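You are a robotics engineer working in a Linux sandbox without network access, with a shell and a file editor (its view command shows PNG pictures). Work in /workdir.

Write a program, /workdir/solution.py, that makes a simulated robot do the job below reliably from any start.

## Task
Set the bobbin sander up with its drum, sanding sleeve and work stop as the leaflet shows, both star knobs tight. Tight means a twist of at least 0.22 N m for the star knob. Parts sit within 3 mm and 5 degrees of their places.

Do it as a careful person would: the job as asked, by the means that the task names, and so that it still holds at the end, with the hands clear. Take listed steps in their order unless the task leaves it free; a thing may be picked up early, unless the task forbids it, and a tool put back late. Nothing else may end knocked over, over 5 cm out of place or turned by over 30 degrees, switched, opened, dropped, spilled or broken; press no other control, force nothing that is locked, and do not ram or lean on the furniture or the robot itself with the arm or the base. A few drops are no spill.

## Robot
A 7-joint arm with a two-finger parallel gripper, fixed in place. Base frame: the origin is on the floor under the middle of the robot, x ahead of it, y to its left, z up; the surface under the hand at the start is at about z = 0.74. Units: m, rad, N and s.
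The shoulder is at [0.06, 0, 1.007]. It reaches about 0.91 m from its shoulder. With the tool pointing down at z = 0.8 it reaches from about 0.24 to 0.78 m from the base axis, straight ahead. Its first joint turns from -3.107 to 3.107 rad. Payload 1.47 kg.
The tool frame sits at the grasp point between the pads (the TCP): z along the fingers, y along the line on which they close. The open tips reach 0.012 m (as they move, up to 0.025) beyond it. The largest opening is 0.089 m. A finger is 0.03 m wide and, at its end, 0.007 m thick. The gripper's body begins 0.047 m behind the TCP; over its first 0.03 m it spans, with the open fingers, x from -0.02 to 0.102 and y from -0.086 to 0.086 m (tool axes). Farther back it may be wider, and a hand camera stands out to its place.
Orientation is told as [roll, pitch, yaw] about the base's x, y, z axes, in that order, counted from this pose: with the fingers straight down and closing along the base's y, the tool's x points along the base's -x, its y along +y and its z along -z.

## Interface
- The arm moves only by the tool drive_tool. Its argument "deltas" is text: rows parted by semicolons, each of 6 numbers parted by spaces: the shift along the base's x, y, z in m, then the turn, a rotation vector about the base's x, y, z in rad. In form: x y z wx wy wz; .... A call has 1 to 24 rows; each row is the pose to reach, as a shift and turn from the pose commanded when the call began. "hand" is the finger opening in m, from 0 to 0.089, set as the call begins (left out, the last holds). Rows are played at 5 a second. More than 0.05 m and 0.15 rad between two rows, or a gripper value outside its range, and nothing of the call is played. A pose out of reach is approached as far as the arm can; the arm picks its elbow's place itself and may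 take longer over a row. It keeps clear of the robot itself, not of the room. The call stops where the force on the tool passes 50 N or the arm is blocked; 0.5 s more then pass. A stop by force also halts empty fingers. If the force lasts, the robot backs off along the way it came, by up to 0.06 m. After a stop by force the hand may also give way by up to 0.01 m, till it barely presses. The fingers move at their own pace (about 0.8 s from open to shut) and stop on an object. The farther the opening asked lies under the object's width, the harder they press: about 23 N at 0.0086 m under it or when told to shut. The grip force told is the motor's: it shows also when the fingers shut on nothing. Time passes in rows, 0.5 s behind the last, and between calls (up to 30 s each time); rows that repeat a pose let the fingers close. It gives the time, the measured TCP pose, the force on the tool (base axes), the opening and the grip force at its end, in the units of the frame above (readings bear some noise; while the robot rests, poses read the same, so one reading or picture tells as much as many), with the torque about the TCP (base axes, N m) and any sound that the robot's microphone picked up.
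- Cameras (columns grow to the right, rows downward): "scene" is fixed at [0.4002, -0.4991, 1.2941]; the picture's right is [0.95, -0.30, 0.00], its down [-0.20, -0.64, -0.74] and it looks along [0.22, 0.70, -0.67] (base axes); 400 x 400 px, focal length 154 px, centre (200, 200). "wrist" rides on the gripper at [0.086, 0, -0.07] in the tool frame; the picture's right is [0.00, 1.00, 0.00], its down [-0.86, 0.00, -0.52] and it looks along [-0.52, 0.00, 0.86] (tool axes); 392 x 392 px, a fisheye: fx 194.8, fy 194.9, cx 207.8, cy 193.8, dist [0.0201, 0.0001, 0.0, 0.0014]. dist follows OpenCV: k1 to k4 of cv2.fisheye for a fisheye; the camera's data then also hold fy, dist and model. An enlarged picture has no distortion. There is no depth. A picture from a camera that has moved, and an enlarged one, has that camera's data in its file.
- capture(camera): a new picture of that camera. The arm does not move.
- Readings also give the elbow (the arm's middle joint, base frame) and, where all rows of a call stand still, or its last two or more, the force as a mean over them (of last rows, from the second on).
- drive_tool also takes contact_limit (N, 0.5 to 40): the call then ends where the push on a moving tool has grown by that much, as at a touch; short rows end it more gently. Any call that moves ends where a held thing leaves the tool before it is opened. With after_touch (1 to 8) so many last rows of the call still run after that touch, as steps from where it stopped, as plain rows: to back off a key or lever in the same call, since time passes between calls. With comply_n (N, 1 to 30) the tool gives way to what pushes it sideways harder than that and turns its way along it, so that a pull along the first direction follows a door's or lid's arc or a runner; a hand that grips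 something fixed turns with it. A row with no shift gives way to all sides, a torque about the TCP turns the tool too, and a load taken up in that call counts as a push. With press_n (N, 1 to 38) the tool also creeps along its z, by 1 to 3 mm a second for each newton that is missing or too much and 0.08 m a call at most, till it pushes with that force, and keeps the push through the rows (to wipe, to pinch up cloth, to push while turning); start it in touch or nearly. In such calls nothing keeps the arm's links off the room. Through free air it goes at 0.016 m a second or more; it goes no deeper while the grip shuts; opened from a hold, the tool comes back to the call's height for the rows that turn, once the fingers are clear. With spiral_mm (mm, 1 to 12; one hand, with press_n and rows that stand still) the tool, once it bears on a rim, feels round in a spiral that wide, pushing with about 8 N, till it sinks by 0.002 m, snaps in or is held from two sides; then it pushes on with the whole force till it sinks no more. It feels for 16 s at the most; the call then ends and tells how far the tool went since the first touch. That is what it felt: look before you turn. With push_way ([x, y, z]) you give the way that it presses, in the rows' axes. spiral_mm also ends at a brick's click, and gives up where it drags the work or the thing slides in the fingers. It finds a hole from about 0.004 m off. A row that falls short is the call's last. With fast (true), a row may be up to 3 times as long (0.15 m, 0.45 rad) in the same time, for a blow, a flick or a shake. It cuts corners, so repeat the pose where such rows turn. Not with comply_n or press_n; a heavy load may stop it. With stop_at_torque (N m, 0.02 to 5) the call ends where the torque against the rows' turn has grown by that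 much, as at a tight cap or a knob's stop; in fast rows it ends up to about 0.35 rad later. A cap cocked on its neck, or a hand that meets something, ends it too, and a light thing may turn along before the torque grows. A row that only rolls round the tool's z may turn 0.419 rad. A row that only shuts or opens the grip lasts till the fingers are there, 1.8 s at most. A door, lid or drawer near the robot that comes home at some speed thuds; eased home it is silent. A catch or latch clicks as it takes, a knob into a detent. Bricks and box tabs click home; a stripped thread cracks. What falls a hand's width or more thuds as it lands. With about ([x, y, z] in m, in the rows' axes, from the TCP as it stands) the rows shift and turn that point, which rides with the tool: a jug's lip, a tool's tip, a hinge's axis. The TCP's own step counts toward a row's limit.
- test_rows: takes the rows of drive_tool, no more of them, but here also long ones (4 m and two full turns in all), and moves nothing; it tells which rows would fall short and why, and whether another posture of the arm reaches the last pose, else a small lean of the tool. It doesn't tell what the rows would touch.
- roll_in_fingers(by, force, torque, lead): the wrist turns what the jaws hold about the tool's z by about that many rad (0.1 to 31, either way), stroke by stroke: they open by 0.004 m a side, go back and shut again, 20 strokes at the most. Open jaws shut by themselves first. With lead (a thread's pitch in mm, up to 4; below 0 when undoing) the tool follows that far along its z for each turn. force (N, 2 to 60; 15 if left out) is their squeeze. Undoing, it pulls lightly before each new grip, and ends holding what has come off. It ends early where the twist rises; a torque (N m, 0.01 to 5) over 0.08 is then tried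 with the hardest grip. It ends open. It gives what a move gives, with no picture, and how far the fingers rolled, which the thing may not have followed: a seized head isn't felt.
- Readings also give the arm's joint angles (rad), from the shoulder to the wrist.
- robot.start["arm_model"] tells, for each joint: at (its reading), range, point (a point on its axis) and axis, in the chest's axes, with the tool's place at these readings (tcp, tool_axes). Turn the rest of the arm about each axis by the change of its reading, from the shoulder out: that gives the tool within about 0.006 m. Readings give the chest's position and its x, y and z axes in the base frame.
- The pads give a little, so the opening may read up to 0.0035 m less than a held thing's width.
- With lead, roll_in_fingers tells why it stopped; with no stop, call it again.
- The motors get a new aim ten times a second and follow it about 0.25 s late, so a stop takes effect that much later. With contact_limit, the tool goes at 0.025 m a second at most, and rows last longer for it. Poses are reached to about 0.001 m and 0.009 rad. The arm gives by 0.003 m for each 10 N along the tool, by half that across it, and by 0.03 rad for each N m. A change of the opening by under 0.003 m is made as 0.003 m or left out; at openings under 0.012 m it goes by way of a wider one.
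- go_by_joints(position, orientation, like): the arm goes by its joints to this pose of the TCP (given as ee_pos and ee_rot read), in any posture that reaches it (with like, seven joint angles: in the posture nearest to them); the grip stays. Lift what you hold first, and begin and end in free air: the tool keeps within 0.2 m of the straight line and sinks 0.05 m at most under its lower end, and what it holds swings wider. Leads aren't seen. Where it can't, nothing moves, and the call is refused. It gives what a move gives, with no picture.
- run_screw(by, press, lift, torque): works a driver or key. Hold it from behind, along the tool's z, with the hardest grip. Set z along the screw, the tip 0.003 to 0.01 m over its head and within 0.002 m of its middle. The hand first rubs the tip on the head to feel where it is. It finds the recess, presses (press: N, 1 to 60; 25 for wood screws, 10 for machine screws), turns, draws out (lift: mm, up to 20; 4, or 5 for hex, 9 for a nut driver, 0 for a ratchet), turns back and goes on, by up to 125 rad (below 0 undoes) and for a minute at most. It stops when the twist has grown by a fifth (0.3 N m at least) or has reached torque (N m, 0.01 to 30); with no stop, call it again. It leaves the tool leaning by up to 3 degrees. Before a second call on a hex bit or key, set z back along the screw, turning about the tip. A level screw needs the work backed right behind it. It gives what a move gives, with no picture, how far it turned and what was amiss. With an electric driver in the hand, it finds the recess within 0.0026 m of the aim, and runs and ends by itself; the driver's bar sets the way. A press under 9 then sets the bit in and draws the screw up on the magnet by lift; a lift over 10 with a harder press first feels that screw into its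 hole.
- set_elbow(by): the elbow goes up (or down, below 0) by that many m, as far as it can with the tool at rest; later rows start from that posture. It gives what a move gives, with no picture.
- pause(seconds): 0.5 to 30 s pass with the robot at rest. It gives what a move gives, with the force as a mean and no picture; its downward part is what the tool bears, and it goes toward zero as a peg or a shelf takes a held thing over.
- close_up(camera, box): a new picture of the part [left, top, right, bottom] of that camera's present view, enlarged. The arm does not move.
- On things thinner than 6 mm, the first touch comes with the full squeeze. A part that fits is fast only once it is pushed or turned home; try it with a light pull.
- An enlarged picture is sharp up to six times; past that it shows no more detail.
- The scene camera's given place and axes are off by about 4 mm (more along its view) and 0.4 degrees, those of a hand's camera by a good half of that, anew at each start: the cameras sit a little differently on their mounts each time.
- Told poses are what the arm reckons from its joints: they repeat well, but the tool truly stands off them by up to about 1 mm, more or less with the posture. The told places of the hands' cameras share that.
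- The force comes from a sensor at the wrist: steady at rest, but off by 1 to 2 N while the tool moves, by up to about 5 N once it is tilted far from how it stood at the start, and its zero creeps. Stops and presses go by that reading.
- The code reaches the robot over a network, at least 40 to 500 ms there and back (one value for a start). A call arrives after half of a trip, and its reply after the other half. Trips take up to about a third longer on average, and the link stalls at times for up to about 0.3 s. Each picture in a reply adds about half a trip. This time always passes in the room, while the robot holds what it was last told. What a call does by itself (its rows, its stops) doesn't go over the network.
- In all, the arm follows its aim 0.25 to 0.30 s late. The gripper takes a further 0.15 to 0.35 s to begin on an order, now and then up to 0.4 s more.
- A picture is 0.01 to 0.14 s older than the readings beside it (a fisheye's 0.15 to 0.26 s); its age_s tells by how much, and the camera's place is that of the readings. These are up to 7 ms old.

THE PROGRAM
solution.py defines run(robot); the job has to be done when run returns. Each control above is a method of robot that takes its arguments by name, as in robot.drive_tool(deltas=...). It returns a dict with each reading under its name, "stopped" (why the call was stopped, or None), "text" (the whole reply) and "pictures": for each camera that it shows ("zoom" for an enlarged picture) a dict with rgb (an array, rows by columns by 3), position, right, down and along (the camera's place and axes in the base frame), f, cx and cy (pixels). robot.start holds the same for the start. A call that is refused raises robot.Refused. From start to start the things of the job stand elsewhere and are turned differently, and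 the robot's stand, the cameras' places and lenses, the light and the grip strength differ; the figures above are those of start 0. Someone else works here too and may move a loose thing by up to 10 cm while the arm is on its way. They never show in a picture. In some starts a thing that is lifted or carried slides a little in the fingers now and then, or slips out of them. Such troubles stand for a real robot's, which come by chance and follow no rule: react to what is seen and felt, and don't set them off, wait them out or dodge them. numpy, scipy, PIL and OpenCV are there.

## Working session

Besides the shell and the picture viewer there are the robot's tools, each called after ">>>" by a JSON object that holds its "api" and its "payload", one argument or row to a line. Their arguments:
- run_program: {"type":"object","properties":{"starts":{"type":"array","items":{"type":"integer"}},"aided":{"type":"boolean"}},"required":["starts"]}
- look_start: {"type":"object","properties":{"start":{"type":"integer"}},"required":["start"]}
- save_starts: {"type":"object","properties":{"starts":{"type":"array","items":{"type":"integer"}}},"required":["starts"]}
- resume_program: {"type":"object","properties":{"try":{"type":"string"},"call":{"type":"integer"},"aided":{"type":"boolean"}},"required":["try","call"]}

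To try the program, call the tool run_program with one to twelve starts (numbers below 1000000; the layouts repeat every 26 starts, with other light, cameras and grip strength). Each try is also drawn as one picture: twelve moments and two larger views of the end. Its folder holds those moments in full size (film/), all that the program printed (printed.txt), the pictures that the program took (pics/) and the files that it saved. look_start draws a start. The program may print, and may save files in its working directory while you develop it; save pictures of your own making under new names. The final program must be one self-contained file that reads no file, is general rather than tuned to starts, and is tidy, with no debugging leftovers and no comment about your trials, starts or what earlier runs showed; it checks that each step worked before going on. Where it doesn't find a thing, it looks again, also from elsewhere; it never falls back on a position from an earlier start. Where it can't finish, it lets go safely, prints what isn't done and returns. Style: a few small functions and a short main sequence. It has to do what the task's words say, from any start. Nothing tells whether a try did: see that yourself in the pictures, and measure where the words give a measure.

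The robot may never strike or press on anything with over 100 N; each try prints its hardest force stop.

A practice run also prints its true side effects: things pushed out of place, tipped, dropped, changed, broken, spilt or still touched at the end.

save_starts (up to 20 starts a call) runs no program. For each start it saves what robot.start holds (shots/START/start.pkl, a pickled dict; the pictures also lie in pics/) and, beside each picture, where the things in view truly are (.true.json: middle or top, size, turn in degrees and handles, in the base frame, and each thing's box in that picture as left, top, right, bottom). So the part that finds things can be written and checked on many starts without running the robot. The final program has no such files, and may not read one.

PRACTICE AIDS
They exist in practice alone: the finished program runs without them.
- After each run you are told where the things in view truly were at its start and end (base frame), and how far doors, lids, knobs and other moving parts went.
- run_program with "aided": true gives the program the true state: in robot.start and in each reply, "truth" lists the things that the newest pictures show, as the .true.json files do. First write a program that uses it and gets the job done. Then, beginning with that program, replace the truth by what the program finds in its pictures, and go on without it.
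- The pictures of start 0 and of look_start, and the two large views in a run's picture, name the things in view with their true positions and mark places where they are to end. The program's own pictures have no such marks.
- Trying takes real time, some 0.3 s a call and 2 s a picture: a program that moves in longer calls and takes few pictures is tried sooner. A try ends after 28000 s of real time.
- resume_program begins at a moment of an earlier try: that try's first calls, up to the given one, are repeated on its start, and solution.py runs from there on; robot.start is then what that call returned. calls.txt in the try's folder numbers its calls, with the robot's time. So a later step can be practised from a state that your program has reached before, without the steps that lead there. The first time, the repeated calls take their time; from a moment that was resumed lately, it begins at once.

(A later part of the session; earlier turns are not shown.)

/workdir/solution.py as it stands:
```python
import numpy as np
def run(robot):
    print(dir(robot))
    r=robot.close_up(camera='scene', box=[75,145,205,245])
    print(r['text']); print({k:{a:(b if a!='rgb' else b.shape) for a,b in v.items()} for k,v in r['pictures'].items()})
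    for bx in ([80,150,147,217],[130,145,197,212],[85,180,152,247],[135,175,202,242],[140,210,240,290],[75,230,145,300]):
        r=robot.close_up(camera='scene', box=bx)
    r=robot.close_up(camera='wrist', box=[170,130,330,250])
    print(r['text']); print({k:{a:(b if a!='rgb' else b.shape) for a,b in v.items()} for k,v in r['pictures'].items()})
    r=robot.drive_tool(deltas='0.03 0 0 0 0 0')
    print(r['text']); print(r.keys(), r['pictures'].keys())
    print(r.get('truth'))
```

>>> {"api": "run_program", "payload": {
  "starts": [11],
  "aided": true
}}

```text
start 11: the program ran to its end; ended at 2 s after 9 calls; force stops 0; side effects: none; picture: runs/003_start11/film.png
truly, at the start (base frame, m): drum washer middle [0.583, 0.538, 0.765], turned -113.0 degrees; throat ring middle [0.654, 0.459, 0.766], turned -113.0 degrees; rubber drum middle [0.716, -0.052, 0.785], turned 76.0 degrees; sanding sleeve middle [0.6, -0.26, 0.785], turned 13.0 degrees; drum washer middle [0.548, 0.457, 0.765], turned -113.0 degrees; work stop middle [0.423, -0.166, 0.751], turned -138.0 degrees; star knob middle [0.546, 0.036, 0.753], turned 161.0 degrees; star knob middle [0.325, 0.036, 0.753], turned -75.0 degrees
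truly, at the end (base frame, m): drum washer middle [0.583, 0.538, 0.765], turned -113.0 degrees; throat ring middle [0.654, 0.459, 0.766], turned -113.0 degrees; rubber drum middle [0.716, -0.052, 0.785], turned 76.0 degrees; sanding sleeve middle [0.6, -0.26, 0.785], turned 13.0 degrees; drum washer middle [0.548, 0.457, 0.765], turned -113.0 degrees; work stop middle [0.423, -0.166, 0.751], turned -138.0 degrees; star knob middle [0.546, 0.036, 0.753], turned 161.0 degrees; star knob middle [0.325, 0.036, 0.753], turned -75.0 degrees
sshook__', '__weakref__', '_answer', '_n', 'start']
3.08 times; it has an f, cx and cy of its own
{'zoom': {'position': array([0.0514, 0.4991, 1.2939]), 'right': array([-0.5475, -0.8368,  0.    ]), 'down': array([-0.4318,  0.2825, -0.8566]), 'along': array([ 0.7168, -0.469 , -0.516 ]), 'f': 631.7, 'cx': 384.6, 'cy': 215.4, 'age_s': 0.12, 'rgb': (400, 400, 3)}}
2.12 times; it has an f, cx and cy of its own
{'zoom': {'position': array([0.3245, 0.1142, 1.135 ]), 'right': array([-1.0e-04,  1.0e+00,  1.3e-03]), 'down': array([ 8.56e-01, -6.00e-04,  5.17e-01]), 'along': array([ 0.517 ,  0.0011, -0.856 ]), 'f': 412.4, 'cx': 83.6, 'cy': 206.0, 'age_s': 0.158, 'rgb': (392, 392, 3)}}
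t: 1.7
ee_pos: [0.4406, 0.114, 1.065]
ee_rot: [0.0, 0.002, 0.002]
wrist_force: [0.0, -0.1, -0.1]
ft_torque: [0.02, -0.01, -0.01]
grip_width: 0.0887
grip_force: 0.0
joint angles: [1.415, -0.497, -0.887, 2.026, -0.38, 1.456, -2.505]
elbow: [0.0831, -0.116, 1.28]
joints allow a turn about the tool's z of: [5.934, -1.222]
chest position: [-0.0001, -0.0002, 1.007]
chest axes: [[1.0, 0.0, 0.0], [0.0, 1.0, 0.0], [0.0, 0.0, 1.0]]
dict_keys(['stopped', 'text', 't', 'ee_pos', 'ee_rot', 'wrist_force', 'ft_torque', 'grip_width', 'grip_force', 'joint angles', 'elbow', "joints allow a turn about the tool's z of", 'chest position', 'chest axes', 'truth', 'pictures']) dict_keys([])
[{'name': 'drum washer', 'centre': [0.583, 0.538, 0.765], 'size': [0.054, 0.054, 0.006], 'yaw': -113.0, 'tilt': 0, 'foot_top_z': [0.762, 0.768]}, {'name': 'throat ring', 'centre': [0.654, 0.459, 0.766], 'size': [0.092, 0.092, 0.008], 'yaw': -113.0, 'tilt': 0, 'foot_top_z': [0.762, 0.77]}, {'name': 'rubber drum', 'centre': [0.716, -0.052, 0.785], 'size': [0.048, 0.048, 0.09], 'yaw': 76.0, 'tilt': 0, 'foot_top_z': [0.74, 0.83]}, {'name': 'sanding sleeve', 'centre': [0.6, -0.26, 0.785], 'size': [0.054, 0.054, 0.09], 'yaw': 13.0, 'tilt': 0, 'foot_top_z': [0.74, 0.829]}, {'name': 'drum washer', 'centre': [0.548, 0.457, 0.765], 'size': [0.054, 0.054, 0.006], 'yaw': -113.0, 'tilt': 0, 'foot_top_z': [0.762, 0.768]}, {'name': 'work stop', 'centre': [0.423, -0.166, 0.751], 'size': [0.038, 0.14, 0.022], 'yaw': -138.0, 'tilt': 0, 'foot_top_z': [0.74, 0.762]}, {'name': 'star knob', 'centre': [0.546, 0.036, 0.753], 'size': [0.041, 0.035, 0.027], 'yaw': 161.0, 'tilt': 0, 'foot_top_z': [0.74, 0.767]}, {'name': 'star knob', 'centre': [0.325, 0.036, 0.753], 'size': [0.041, 0.035, 0.027], 'yaw': -75.0, 'tilt': 0, 'foot_top_z':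 [0.74, 0.767]}]
```

```bash
cd /workdir; ls -R runs/003_start11; cat runs/003_start11/calls.txt; cat runs/003_start11/printed.txt | head -3; cat > /tmp/mont.py <<'E'
import sys, numpy as np
from PIL import Image, ImageDraw
out=sys.argv[1]; cols=int(sys.argv[2]); sz=int(sys.argv[3]); fs=sys.argv[4:]
rows=(len(fs)+cols-1)//cols
M=Image.new('RGB',(cols*sz,rows*sz))
for i,f in enumerate(fs):
    im=Image.open(f).convert('RGB'); k=sz/max(im.size); im=im.resize((int(im.size[0]*k),int(im.size[1]*k)),Image.LANCZOS)
    d=ImageDraw.Draw(im); t='/'.join(f.split('/')[-3:]).replace('/pics','').replace('.png','')[-40:]
    d.rectangle([0,0,6*len(t)+2,11],fill=(0,0,0)); d.text((1,0),t,fill=(255,255,0))
    M.paste(im,(i%cols*sz,i//cols*sz))
M.save(out)
E
python3 /tmp/mont.py /tmp/a.png 3 600 runs/003_start11/pics/*zoom*.png
```

```text
runs/003_start11:
calls.txt
film
film.png
pics
printed.txt
solution.py

runs/003_start11/film:
00_0s.png
01_0s.png
02_0s.png
03_0s.png
04_0s.png
05_0s.png
06_2s.png
07_2s.png
08_2s.png
09_2s.png
10_2s.png
11_2s.png

runs/003_start11/pics:
000_scene.json
000_scene.png
000_wrist.json
000_wrist.png
001_zoom.json
001_zoom.png
002_zoom.json
002_zoom.png
003_zoom.json
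003_zoom.png
004_zoom.json
004_zoom.png
005_zoom.json
005_zoom.png
006_zoom.json
006_zoom.png
007_zoom.json
007_zoom.png
008_zoom.json
008_zoom.png
1 0.1 s close_up
2 0.2 s close_up
3 0.3 s close_up
4 0.4 s close_up
5 0.5 s close_up
6 0.6 s close_up
7 0.7 s close_up
8 0.8 s close_up
9 1.7 s drive_tool
['Refused', '__class__', '__delattr__', '__dict__', '__dir__', '__doc__', '__eq__', '__firstlineno__', '__format__', '__ge__', '__getattr__', '__getattribute__', '__getstate__', '__gt__', '__hash__', '__init__', '__init_subclass__', '__le__', '__lt__', '__module__', '__ne__', '__new__', '__reduce__', '__reduce_ex__', '__repr__', '__setattr__', '__sizeof__', '__static_attributes__', '__str__', '__subclasshook__', '__weakref__', '_answer', '_n', 'start']
3.08 times; it has an f, cx and cy of its own
{'zoom': {'position': array([0.0514, 0.4991, 1.2939]), 'right': array([-0.5475, -0.8368,  0.    ]), 'down': array([-0.4318,  0.2825, -0.8566]), 'along': array([ 0.7168, -0.469 , -0.516 ]), 'f': 631.7, 'cx': 384.6, 'cy': 215.4, 'age_s': 0.12, 'rgb': (400, 400, 3)}}
```

View /tmp/a.png

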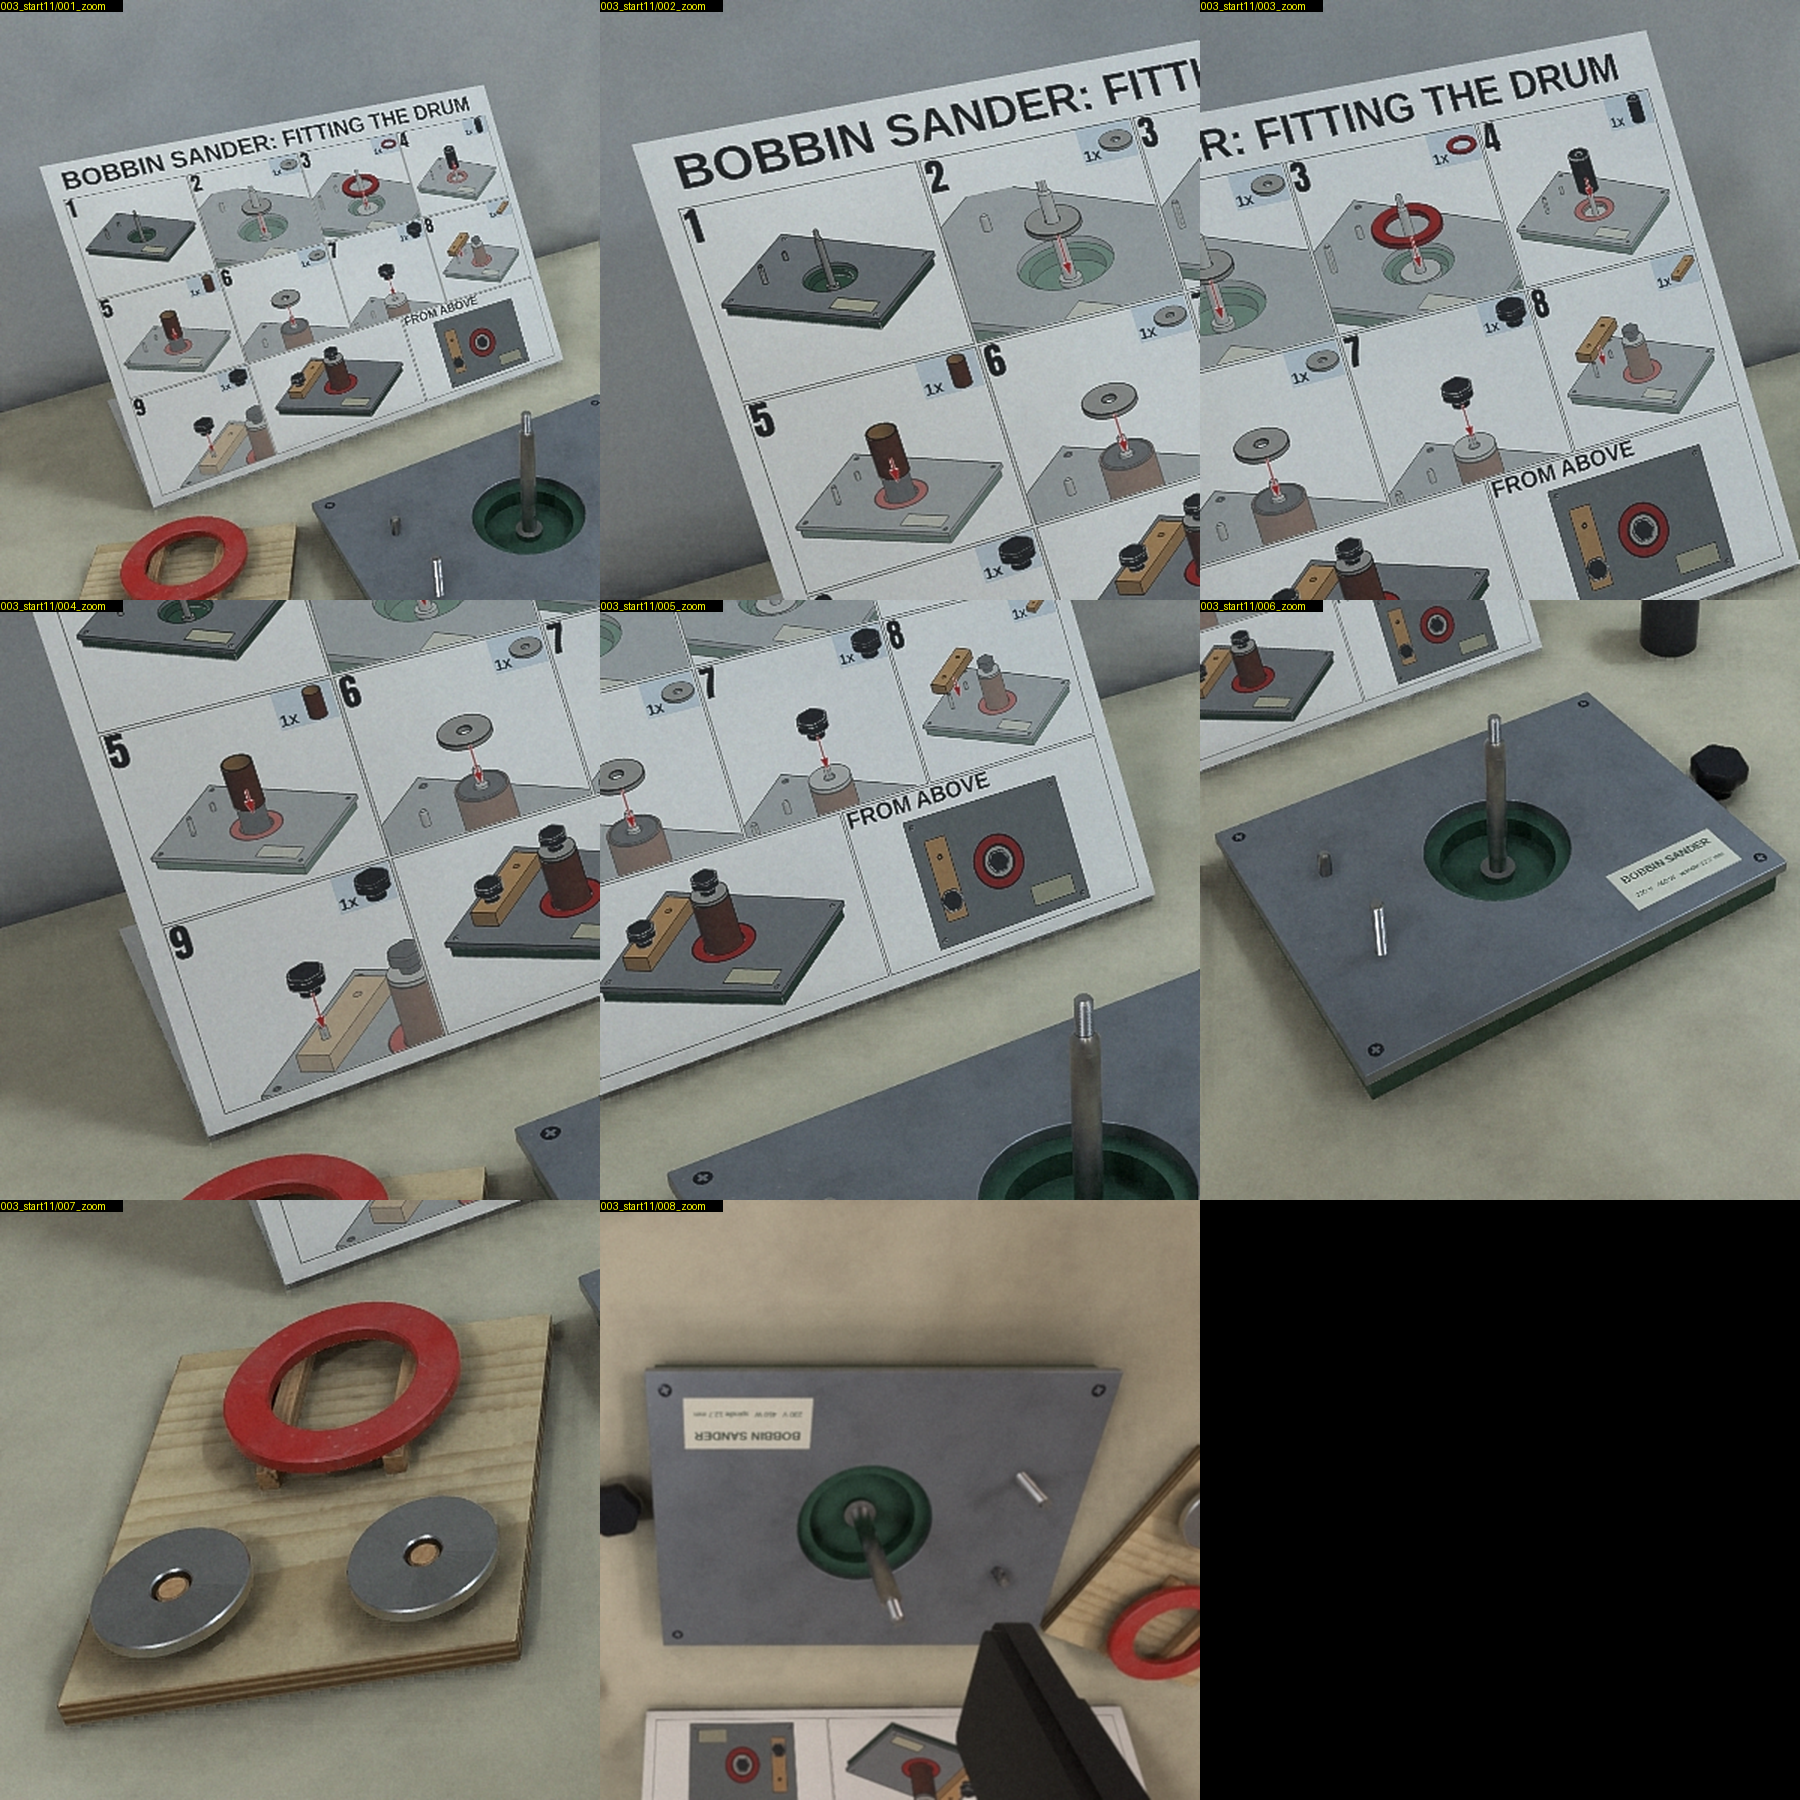

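```bash
mkdir -p /workdir/dev; cd /workdir/dev; cat > base0.py <<'E'
import numpy as np, cv2
from scipy.spatial.transform import Rotation as Rot
DOWN = np.diag([-1.0, 1.0, -1.0])
def tool_axes(yaw, pitch=0.0):
    return Rot.from_euler('yz', [pitch, yaw]).as_matrix() @ DOWN
class Cam:
    def __init__(s, p):
        s.rgb=p.get('rgb'); s.pos=np.array(p['position'],float)
        s.R=np.array([p['right'],p['down'],p['along']],float).T
        s.f=np.array([p['f'],p.get('fy',p['f'])]); s.c=np.array([p['cx'],p['cy']])
        s.k=np.array(p['dist']) if p.get('model')=='fisheye' else None
    def project(s,P):
        q=(np.asarray(P,float)-s.pos)@s.R
        if s.k is None: return q[...,:2]/q[...,2:]*s.f+s.c
        r=np.hypot(q[...,0],q[...,1])+1e-12; t=np.arctan2(r,q[...,2])
        td=t*(1+s.k[0]*t**2+s.k[1]*t**4+s.k[2]*t**6+s.k[3]*t**8)
        return q[...,:2]*(td/r)[...,None]*s.f+s.c
    def rays(s,uv):
        m=(np.asarray(uv,float)-s.c)/s.f
        if s.k is None: d=np.concatenate([m,np.ones_like(m[...,:1])],-1)
        else:
            td=np.linalg.norm(m,axis=-1)+1e-12; t=td.copy()
            for _ in range(8): t=td/(1+s.k[0]*t**2+s.k[1]*t**4+s.k[2]*t**6+s.k[3]*t**8)
            d=np.concatenate([m*(np.sin(t)/td)[...,None],np.cos(t)[...,None]],-1)
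        d=d@s.R.T
        return d/np.linalg.norm(d,axis=-1,keepdims=True)
    def on_plane(s,uv,z):
        d=s.rays(uv); return s.pos+d*((z-s.pos[2])/d[...,2])[...,None]
class Arm:
    def __init__(s,robot):
        s.robot=robot; s.last=robot.start
    @property
    def pos(s): return np.array(s.last['ee_pos'])
    @property
    def R(s): return Rot.from_euler('xyz',s.last['ee_rot']).as_matrix()@DOWN
    def call(s,name,**k):
        r=getattr(s.robot,name)(**k)
        if 'ee_pos' in r: s.last=r
        return r
    def rows(s,rows,**k):
        return s.call('drive_tool',deltas='; '.join(' '.join('%.5f'%v for v in r) for r in rows),**k)
    def move(s,pos,R=None,step=0.04,**k):
        for _ in range(5):
            d=np.asarray(pos)-s.pos; w=np.zeros(3) if R is None else Rot.from_matrix(R@s.R.T).as_rotvec()
            n=max(1,int(np.ceil(max(np.linalg.norm(d)/step,np.linalg.norm(w)/0.14))))
            r=s.rows([np.r_[d,w]*i/n for i in range(1,min(n,24)+1)],**k)
            if n<=24 or r['stopped']: return r
    def snap(s,cam='wrist'):
        return Cam(s.robot.capture(camera=cam)['pictures'][cam])
    def zoom(s,view,P,rad,cam='wrist'):
        pts=np.asarray(P)+rad*np.array([[1,0,0],[-1,0,0],[0,1,0],[0,-1,0]])@view.R.T
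        uv=view.project(pts); n=view.rgb.shape[0]
        box=np.clip(np.r_[uv.min(0),uv.max(0)],0,n).round().astype(int).tolist()
        return Cam(s.robot.close_up(camera=cam,box=box)['pictures']['zoom'])
def show(r,tag=''):
    print(tag,{k:r[k] for k in ('t','ee_pos','ee_rot','wrist_force','ft_torque','grip_width','grip_force','stopped') if k in r}, r.get('joint angles'))
E
cat > tools.py <<'E'
import json, numpy as np, glob
from PIL import Image
from base0 import *
def load(f):
    f=f.replace('.png','').replace('.json','')
    p=json.load(open(f+'.json')); p['rgb']=np.array(Image.open(f+'.png').convert('RGB')); return p
def tri(cams,uvs):
    A=np.zeros((3,3));b=np.zeros(3)
    for c,uv in zip(cams,uvs):
        d=c.rays(uv); M=np.eye(3)-np.outer(d,d); A+=M; b+=M@c.pos
    P=np.linalg.solve(A,b)
    return P,[np.round(c.project(P)-uv,1) for c,uv in zip(cams,uvs)]
E
python3 - <<'E'
from tools import *
a=Cam(load('../runs/003_start11/pics/006_zoom')); b=Cam(load('../runs/003_start11/pics/008_zoom'))
def A(x,y): return np.array([(x-1200)/1.5,(y-600)/1.5])
def B(x,y): return np.array([(x-600)/600*392,(y-1200)/600*392])
for n,p,q in [('tip',A(1494,717),B(897,1614)),('collar',A(1497,872),B(859,1513)),('s1',A(1238,837),B(1040,1630)),('s2',A(1376,1050),B(1098,1390)),('s3',A(1761,857),B(665,1390)),('s4',A(1583,703),B(678,1634)),('studfoot',A(1382,952),B(1021,1477)),('studtop',A(1378,903),B(1044,1502)),('pin',A(1324,853),B(1005,1580))]:
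    print(n,*tri([a,b],[p,q]))
E
```

```text
tip [0.55931432 0.21102679 0.85988454] [array([2. , 2.7]), array([1. , 3.3])]
collar [0.56396438 0.21146685 0.73651404] [array([0.5, 0.5]), array([0.2, 0.5])]
s1 [0.64407841 0.34944239 0.77386938] [array([0.3, 0.4]), array([0.1, 0.4])]
s2 [0.4611784  0.34414901 0.76164732] [array([1.3, 1.4]), array([0.6, 1.4])]
s3 [0.4633337  0.0766725  0.75800171] [array([2.5, 1.3]), array([1.4, 2.4])]
s4 [0.66696454 0.07507383 0.75312421] [array([0.6, 0.7]), array([0.2, 0.8])]
studfoot [0.5219949  0.31143498 0.76024852] [array([0.7, 0.8]), array([0.3, 0.8])]
studtop [0.52074339 0.3106838  0.79796343] [array([1.5, 1.8]), array([0.7, 1.9])]
pin [0.59670405 0.31172975 0.77671832] [array([1.2, 1.7]), array([0.5, 1.6])]
```

```bash
cd /workdir/dev; cat > ex1.py <<'E'
def run(robot):
    a=Arm(robot)
    S=np.array([0.562,0.211,0.765])
    sc=Cam(robot.start['pictures']['scene'])
    for yaw,off,z in [(0,(-0.05,0),0.98),(0.8,(-0.07,-0.07),0.96),(-0.8,(-0.07,0.10),0.96),(0,(-0.14,0.03),0.88)]:
        r=a.move([S[0]+off[0],S[1]+off[1],z],tool_axes(yaw)); show(r)
        v=a.snap()
        a.zoom(v,S+[0,0,0.0],0.15)
        a.zoom(v,S+[0,0,0.0],0.055)
        a.zoom(v,S+[0,0,0.09],0.03)
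        a.zoom(v,S+[0,0.1,0.02],0.06)
    r=a.move([0.40,0.30,0.90],tool_axes(0.9)); show(r)
    a.zoom(sc,a.pos+[0,0,0.08],0.13,'scene')
    r=a.move([0.40,0.30,0.90],tool_axes(-0.6)); show(r)
    a.zoom(sc,a.pos+[0,0,0.08],0.13,'scene')
    r=a.move([0.40,0.30,0.90],tool_axes(-0.6),hand=0.02); a.call('pause',seconds=1)
    a.zoom(sc,a.pos+[0,0,0.08],0.13,'scene')
    v=a.snap()
    r=a.move([0.40,0.30,0.90],tool_axes(0.9)); show(r)
    a.zoom(sc,a.pos+[0,0,0.08],0.13,'scene')
    r=a.move([0.40,0.0,0.92],tool_axes(0),hand=0.089); show(r)
    for P,rad in [((0.423,-0.166,0.76),0.08),((0.546,0.036,0.76),0.03),((0.6,-0.26,0.8),0.06),((0.716,-0.052,0.8),0.06)]:
        r=a.move([P[0]-0.04,P[1],P[2]+0.09],tool_axes(0)); show(r)
        v=a.snap(); a.zoom(v,P,rad)
        a.zoom(sc,P,rad,'scene')
        a.move(a.pos+[0,0,0.06])
E
cat base0.py ex1.py > ../solution.py
```

```text
(no output)
```

>>> {"api": "run_program", "payload": {
  "starts": [11]
}}

```text
start 11: the program ran to its end; ended at 41 s after 55 calls; force stops 0; side effects: none; picture: runs/004_start11/film.png
truly, at the start (base frame, m): drum washer middle [0.583, 0.538, 0.765], turned -113.0 degrees; throat ring middle [0.654, 0.459, 0.766], turned -113.0 degrees; rubber drum middle [0.716, -0.052, 0.785], turned 76.0 degrees; sanding sleeve middle [0.6, -0.26, 0.785], turned 13.0 degrees; drum washer middle [0.548, 0.457, 0.765], turned -113.0 degrees; work stop middle [0.423, -0.166, 0.751], turned -138.0 degrees; star knob middle [0.546, 0.036, 0.753], turned 161.0 degrees; star knob middle [0.325, 0.036, 0.753], turned -75.0 degrees
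truly, at the end (base frame, m): drum washer middle [0.583, 0.538, 0.765], turned -113.0 degrees; throat ring middle [0.654, 0.459, 0.766], turned -113.0 degrees; rubber drum middle [0.716, -0.052, 0.785], turned 76.0 degrees; sanding sleeve middle [0.6, -0.26, 0.785], turned 13.0 degrees; drum washer middle [0.548, 0.457, 0.765], turned -113.0 degrees; work stop middle [0.423, -0.166, 0.751], turned -138.0 degrees; star knob middle [0.546, 0.036, 0.753], turned 161.0 degrees; star knob middle [0.325, 0.036, 0.753], turned -75.0 degrees; leaflet middle [0.855, 0.255, 0.873], turned -89.0 degrees
force': [-0.4, -0.1, -0.4], 'ft_torque': [0.07, -0.05, -0.02], 'grip_width': 0.0887, 'grip_force': 0.2, 'stopped': None} [-0.375, 0.468, 1.187, 1.772, -0.457, 1.22, -1.396]
 {'t': 12.0, 'ee_pos': [0.4211, 0.2412, 0.8802], 'ee_rot': [0.004, -0.003, 0.002], 'wrist_force': [0.2, -0.4, -0.7], 'ft_torque': [0.06, 0.03, -0.02], 'grip_width': 0.0887, 'grip_force': 0.1, 'stopped': None} [-0.935, 0.492, 1.602, 2.278, -0.607, 0.97, -2.1]
 {'t': 14.5, 'ee_pos': [0.4012, 0.2998, 0.9006], 'ee_rot': [-0.003, 0.003, 0.902], 'wrist_force': [0.2, -0.2, 0.0], 'ft_torque': [0.03, 0.03, -0.01], 'grip_width': 0.0887, 'grip_force': 0.1, 'stopped': None} [-0.705, 0.675, 1.607, 2.154, -0.757, 1.152, -2.763]
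 {'t': 17.4, 'ee_pos': [0.3994, 0.2995, 0.8992], 'ee_rot': [-0.004, 0.004, -0.604], 'wrist_force': [0.4, -0.7, -0.1], 'ft_torque': [0.1, 0.06, 0.0], 'grip_width': 0.0887, 'grip_force': 0.0, 'stopped': None} [-0.709, 0.302, 1.494, 2.197, -0.367, 0.958, -1.538]
 {'t': 23.7, 'ee_pos': [0.3998, 0.3001, 0.9001], 'ee_rot': [0.0, 0.0, 0.902], 'wrist_force': [0.3, -0.4, 0.1], 'ft_torque': [0.05, 0.04, 0.0], 'grip_width': 0.0204, 'grip_force': 0.2, 'stopped': None} [-0.71, 0.681, 1.613, 2.161, -0.761, 1.148, -2.758]
 {'t': 26.1, 'ee_pos': [0.4001, -0.0005, 0.9198], 'ee_rot': [0.001, 0.002, 0.0], 'wrist_force': [0.6, -0.4, 0.1], 'ft_torque': [0.05, 0.08, -0.01], 'grip_width': 0.0887, 'grip_force': 0.0, 'stopped': None} [-1.866, 0.934, 2.054, 2.494, -0.822, 1.319, -2.45]
 {'t': 28.5, 'ee_pos': [0.3831, -0.1654, 0.85], 'ee_rot': [-0.002, -0.002, 0.002], 'wrist_force': [0.3, -0.3, -0.1], 'ft_torque': [0.05, 0.05, 0.0], 'grip_width': 0.0887, 'grip_force': 0.1, 'stopped': None} [-2.133, 1.072, 1.777, 2.492, -1.107, 1.293, -2.798]
 {'t': 32.6, 'ee_pos': [0.5058, 0.0364, 0.8491], 'ee_rot': [-0.004, 0.002, 0.0], 'wrist_force': [0.3, -0.3, -0.3], 'ft_torque': [0.05, 0.02, -0.02], 'grip_width': 0.0887, 'grip_force': 0.1, 'stopped': None} [-1.297, 0.836, 1.532, 2.215, -0.962, 1.134, -2.379]
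 {'t': 36.2, 'ee_pos': [0.5603, -0.2596, 0.89], 'ee_rot': [0.002, 0.0, 0.002], 'wrist_force': [0.2, -0.3, -0.1], 'ft_torque': [0.05, 0.04, 0.01], 'grip_width': 0.0887, 'grip_force': 0.0, 'stopped': None} [-1.475, 0.991, 1.421, 1.691, -1.0, 1.379, -3.028]
 {'t': 39.5, 'ee_pos': [0.6768, -0.0526, 0.8899], 'ee_rot': [-0.002, 0.007, -0.007], 'wrist_force': [0.2, -0.2, -0.4], 'ft_torque': [0.0, 0.04, -0.01], 'grip_width': 0.0887, 'grip_force': 0.1, 'stopped': None} [-0.86, 1.03, 1.286, 1.398, -0.981, 1.429, -2.719]
```

```bash
cd /workdir; ls runs/004_start11/pics/*.png | xargs -n1 basename | tr '\n' ' '; python3 /tmp/mont.py /tmp/a.png 5 392 $(ls runs/004_start11/pics/*.png | sed -n 3,22p);  python3 /tmp/mont.py /tmp/b.png 5 392 $(ls runs/004_start11/pics/*.png | sed -n 23,42p)
```

```text
000_scene.png 000_wrist.png 002_wrist.png 003_zoom.png 004_zoom.png 005_zoom.png 006_zoom.png 009_wrist.png 010_zoom.png 011_zoom.png 012_zoom.png 013_zoom.png 015_wrist.png 016_zoom.png 017_zoom.png 018_zoom.png 019_zoom.png 022_wrist.png 023_zoom.png 024_zoom.png 025_zoom.png 026_zoom.png 028_zoom.png 031_zoom.png 034_zoom.png 035_wrist.png 038_zoom.png 041_wrist.png 042_zoom.png 043_zoom.png 047_wrist.png 048_zoom.png 049_zoom.png 053_wrist.png 054_zoom.png 055_zoom.png 059_wrist.png 060_zoom.png 061_zoom.png 
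```

View /tmp/a.png

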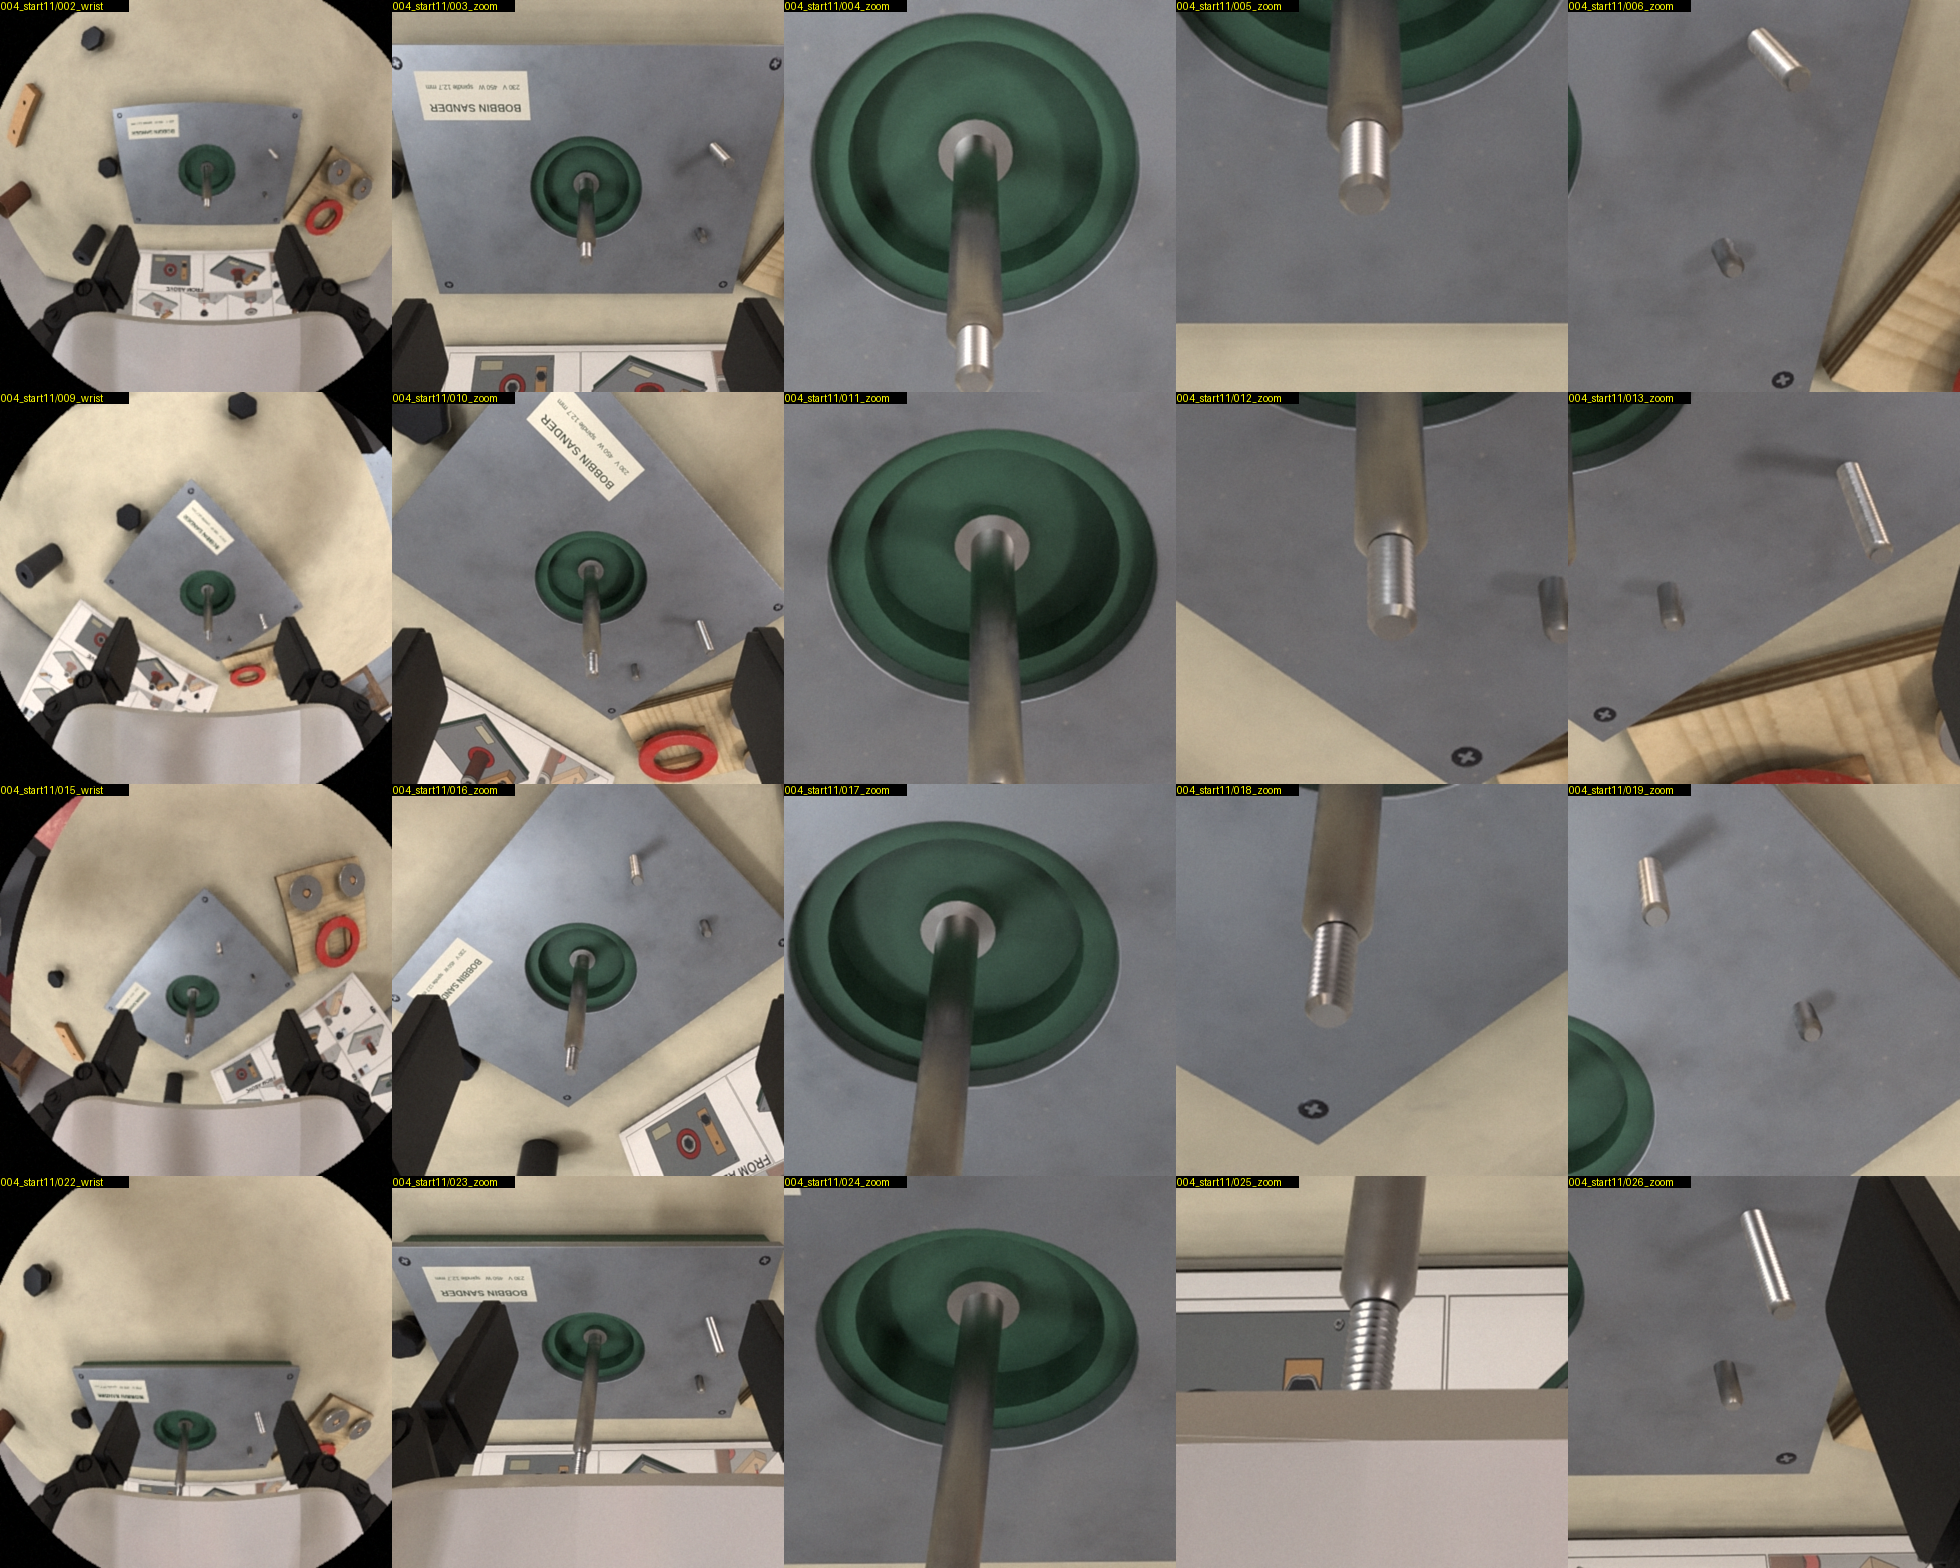

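View /tmp/b.png

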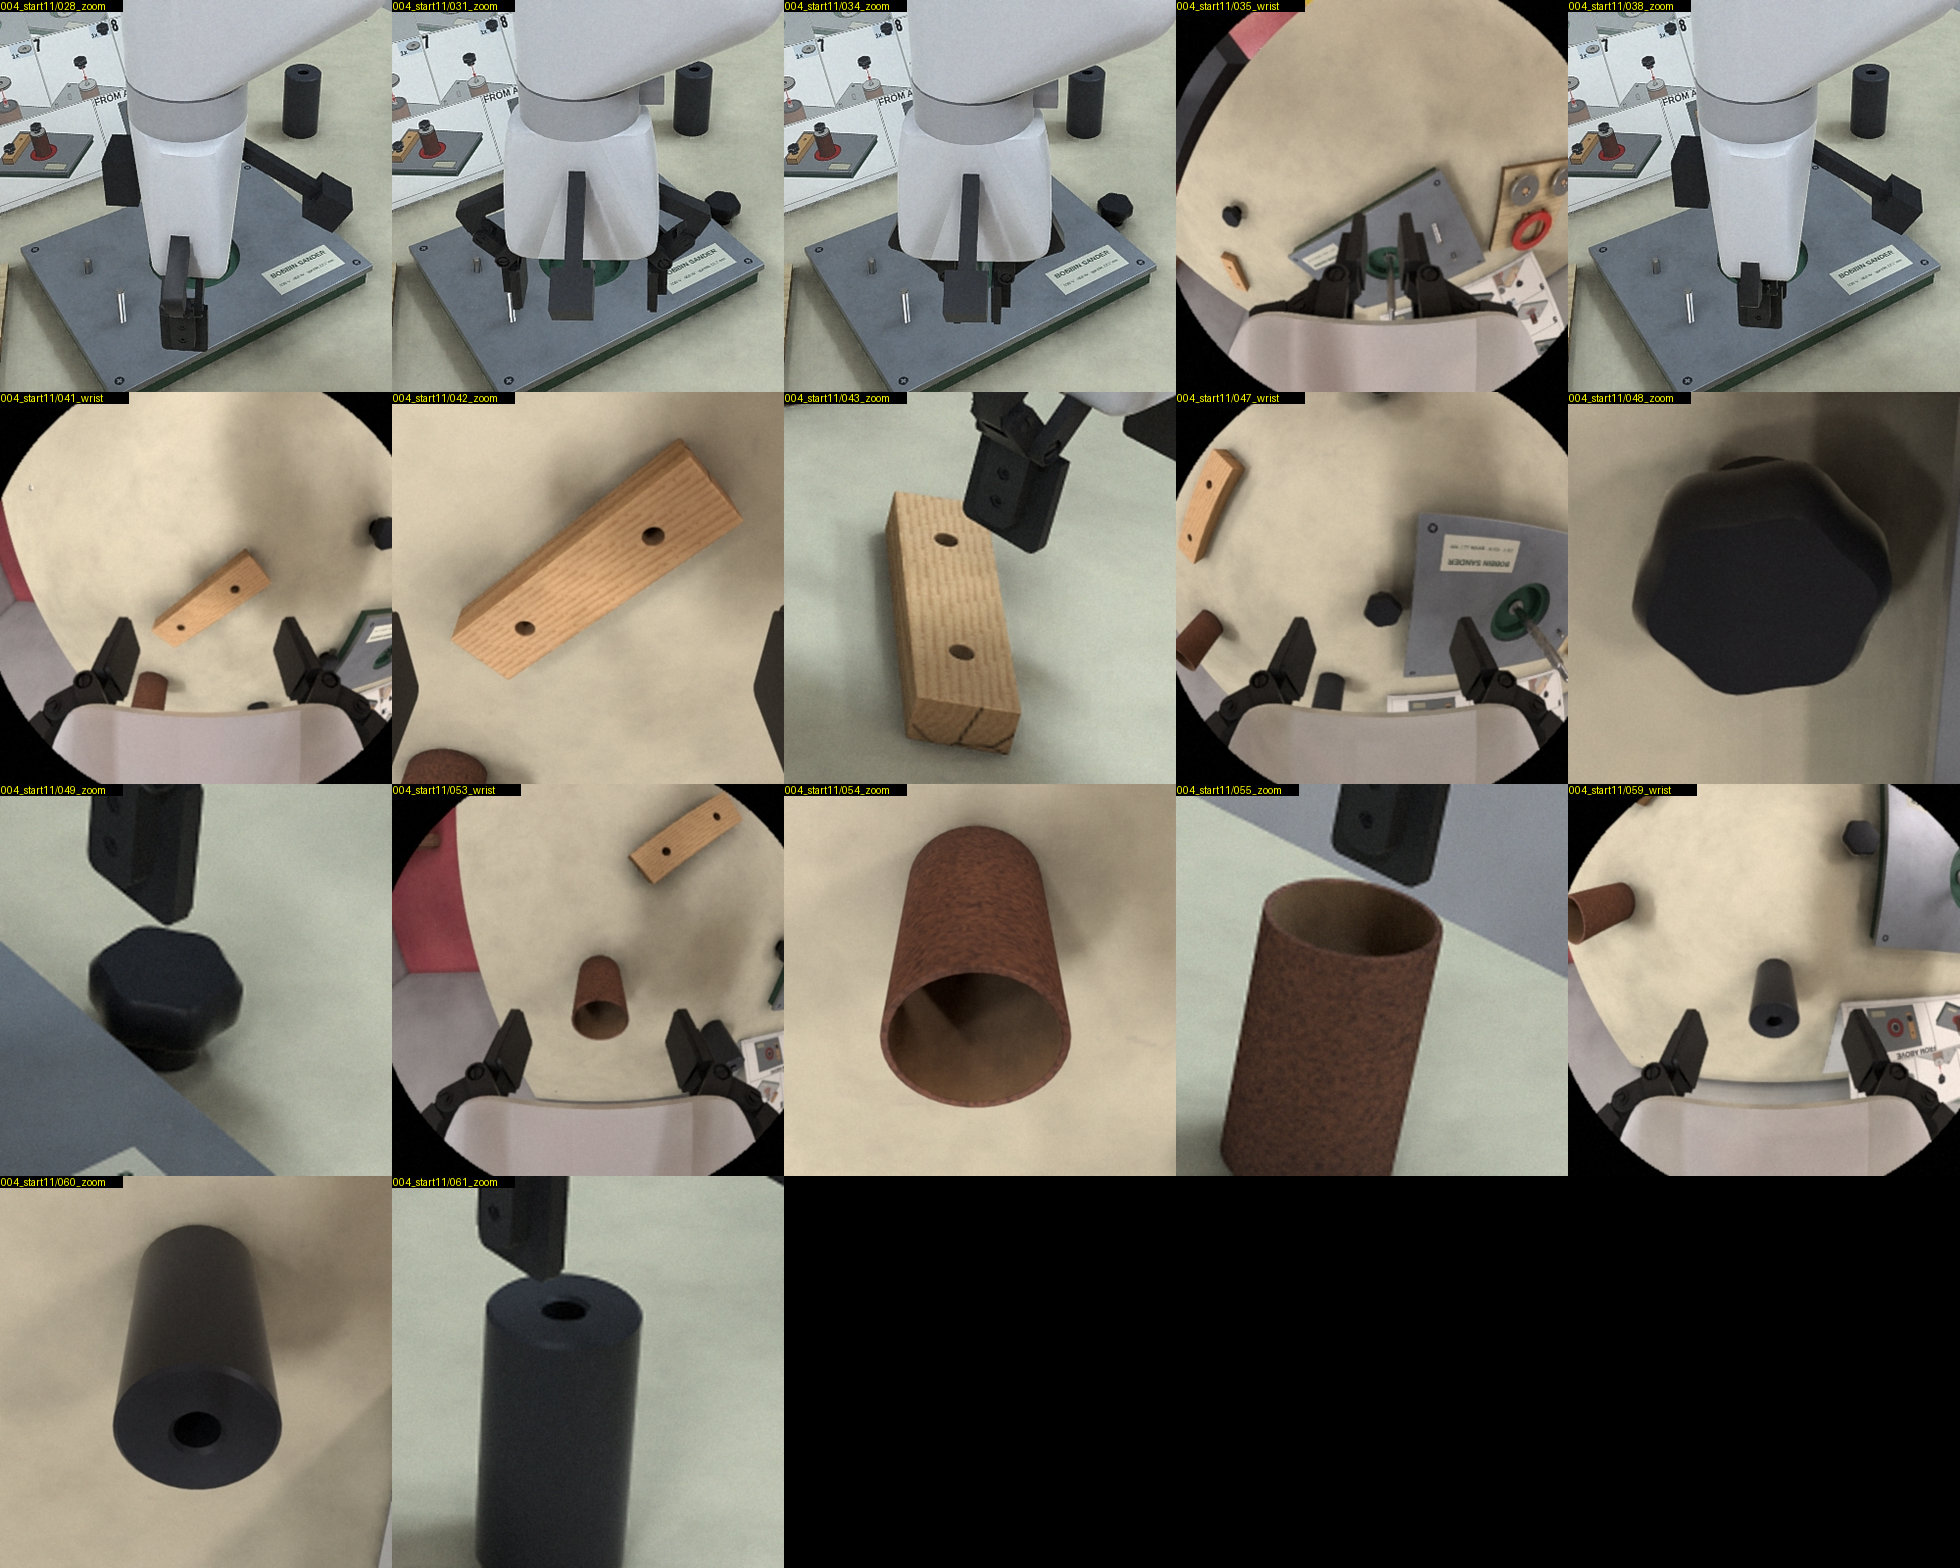

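```bash
cd /workdir/dev; cat > meas1.py <<'E'
from tools import *
from scipy.optimize import least_squares
D='../runs/004_start11/pics/'
C={n:Cam(load(D+'%03d_zoom'%n)) for n in [3,4,5,6,10,11,12,13,16,17,18,19,23,24,25,26]}
org={}
for r,ns in enumerate([[3,4,5,6],[10,11,12,13],[16,17,18,19],[23,24,25,26]]):
    for c,n in enumerate(ns): org[n]=np.array([392*(c+1),392*r])
obs={'sA':[(3,397,64),(16,395,998),(23,404,1261)],'sB':[(3,775,64),(10,777,607),(23,765,1260)],
'sC':[(3,722,284),(6,1782,380),(10,611,710),(12,1466,757),(13,1604,714),(16,782,942),(23,722,1412),(26,1786,1458)],
'sD':[(3,449,285),(16,567,1097),(18,1313,1109)],
'collar':[(4,975.5,154),(11,992,546),(17,958,930),(24,983,1306.5)],
'tip':[(5,1364.5,198),(12,1392,627),(18,1328,1016)],
'stud':[(6,1798,80),(13,1880,551),(19,1657,916),(26,1783,1313)],
'pin':[(6,1733,270),(13,1673,623),(19,1812,1036),(26,1732,1405)]}
names=list(obs)
P0=np.array([tri([C[o[0]] for o in obs[k]],[np.array(o[1:])-org[o[0]] for o in obs[k]])[0] for k in names])
print(np.round(P0,4))
import copy
def fix(c,x):
    d=copy.copy(c); d.pos=c.pos+c.R@x[:3]; d.R=c.R@Rot.from_rotvec(x[3:6]).as_matrix(); return d
def res(x):
    P=x[6:].reshape(-1,3); out=[x[:3]/0.002,x[3:6]/0.004]
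    for k,p in zip(names,P):
        for o in obs[k]:
            c=fix(C[o[0]],x); out.append((c.project(p)-(np.array(o[1:])-org[o[0]]))/c.f*np.linalg.norm(p-c.pos)/0.0004)
    return np.concatenate(out)
s=least_squares(res,np.r_[np.zeros(6),P0.ravel()],x_scale=0.001)
print(s.x[:6], np.std(s.fun)); P=s.x[6:].reshape(-1,3)
ctr=P[:4].mean(0); ex=(P[2]+P[3]-P[0]-P[1]); ex[2]=0; ex/=np.linalg.norm(ex); Rm=np.array([ex,[-ex[1],ex[0],0],[0,0,1]])
print(ctr,np.degrees(np.arctan2(ex[1],ex[0])))
for k,p in zip(names,P): print(k,np.round(p,4),np.round(Rm@(p-ctr)*1000,1))
np.save('/tmp/fix11.npy',s.x[:6])
# widths
def w(n,a,b,p):
    c=fix(C[n],s.x); z=(p-c.pos)@c.R[:,2]; return (b-a)*z/c.f[0]*1000
col=P[4]; 
print('well outer',w(4,811,1139,np.r_[col[:2],ctr[2]]),'inner',w(4,849,1102,np.r_[col[:2],ctr[2]-0.008]),'collar',w(4,938.5,1012.5,col),'thread',w(5,1339,1391,P[5]),'shaft',w(5,1327,1403,P[5]-[0,0,.022]))
E
python3 meas1.py
```

```text
[[0.4567 0.0786 0.7673]
 [0.4593 0.3437 0.7629]
 [0.6539 0.342  0.7655]
 [0.6499 0.0797 0.769 ]
 [0.5552 0.2097 0.75  ]
 [0.5548 0.2096 0.8678]
 [0.5174 0.3094 0.8023]
 [0.5933 0.3089 0.7812]]
[-0.00146044  0.00119298  0.00104922  0.00476598  0.01062322 -0.0057405 ] 1.120454745460804
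[0.55537606 0.21213599 0.76512212] 0.5375416713104711
sA [0.4594 0.0788 0.7649] [ -97.2 -132.5   -0.2]
sB [0.4574 0.3437 0.764 ] [-96.8 132.5  -1.1]
sC [0.6519 0.3443 0.765 ] [ 9.770e+01  1.313e+02 -1.000e-01]
sD [0.6529 0.0818 0.7665] [  96.3 -131.3    1.4]
collar [0.5555 0.2116 0.7489] [  0.1  -0.5 -16.2]
tip [0.5552 0.211  0.8671] [ -0.2  -1.2 102. ]
stud [0.5166 0.3103 0.8024] [-37.8  98.5  37.3]
pin [0.5924 0.3108 0.7808] [37.9 98.3 15.7]
well outer 92.99817322806987 inner 73.32481120898271 collar 21.924257961518986 thread 7.886104889961375 shaft 12.507519985862254
```

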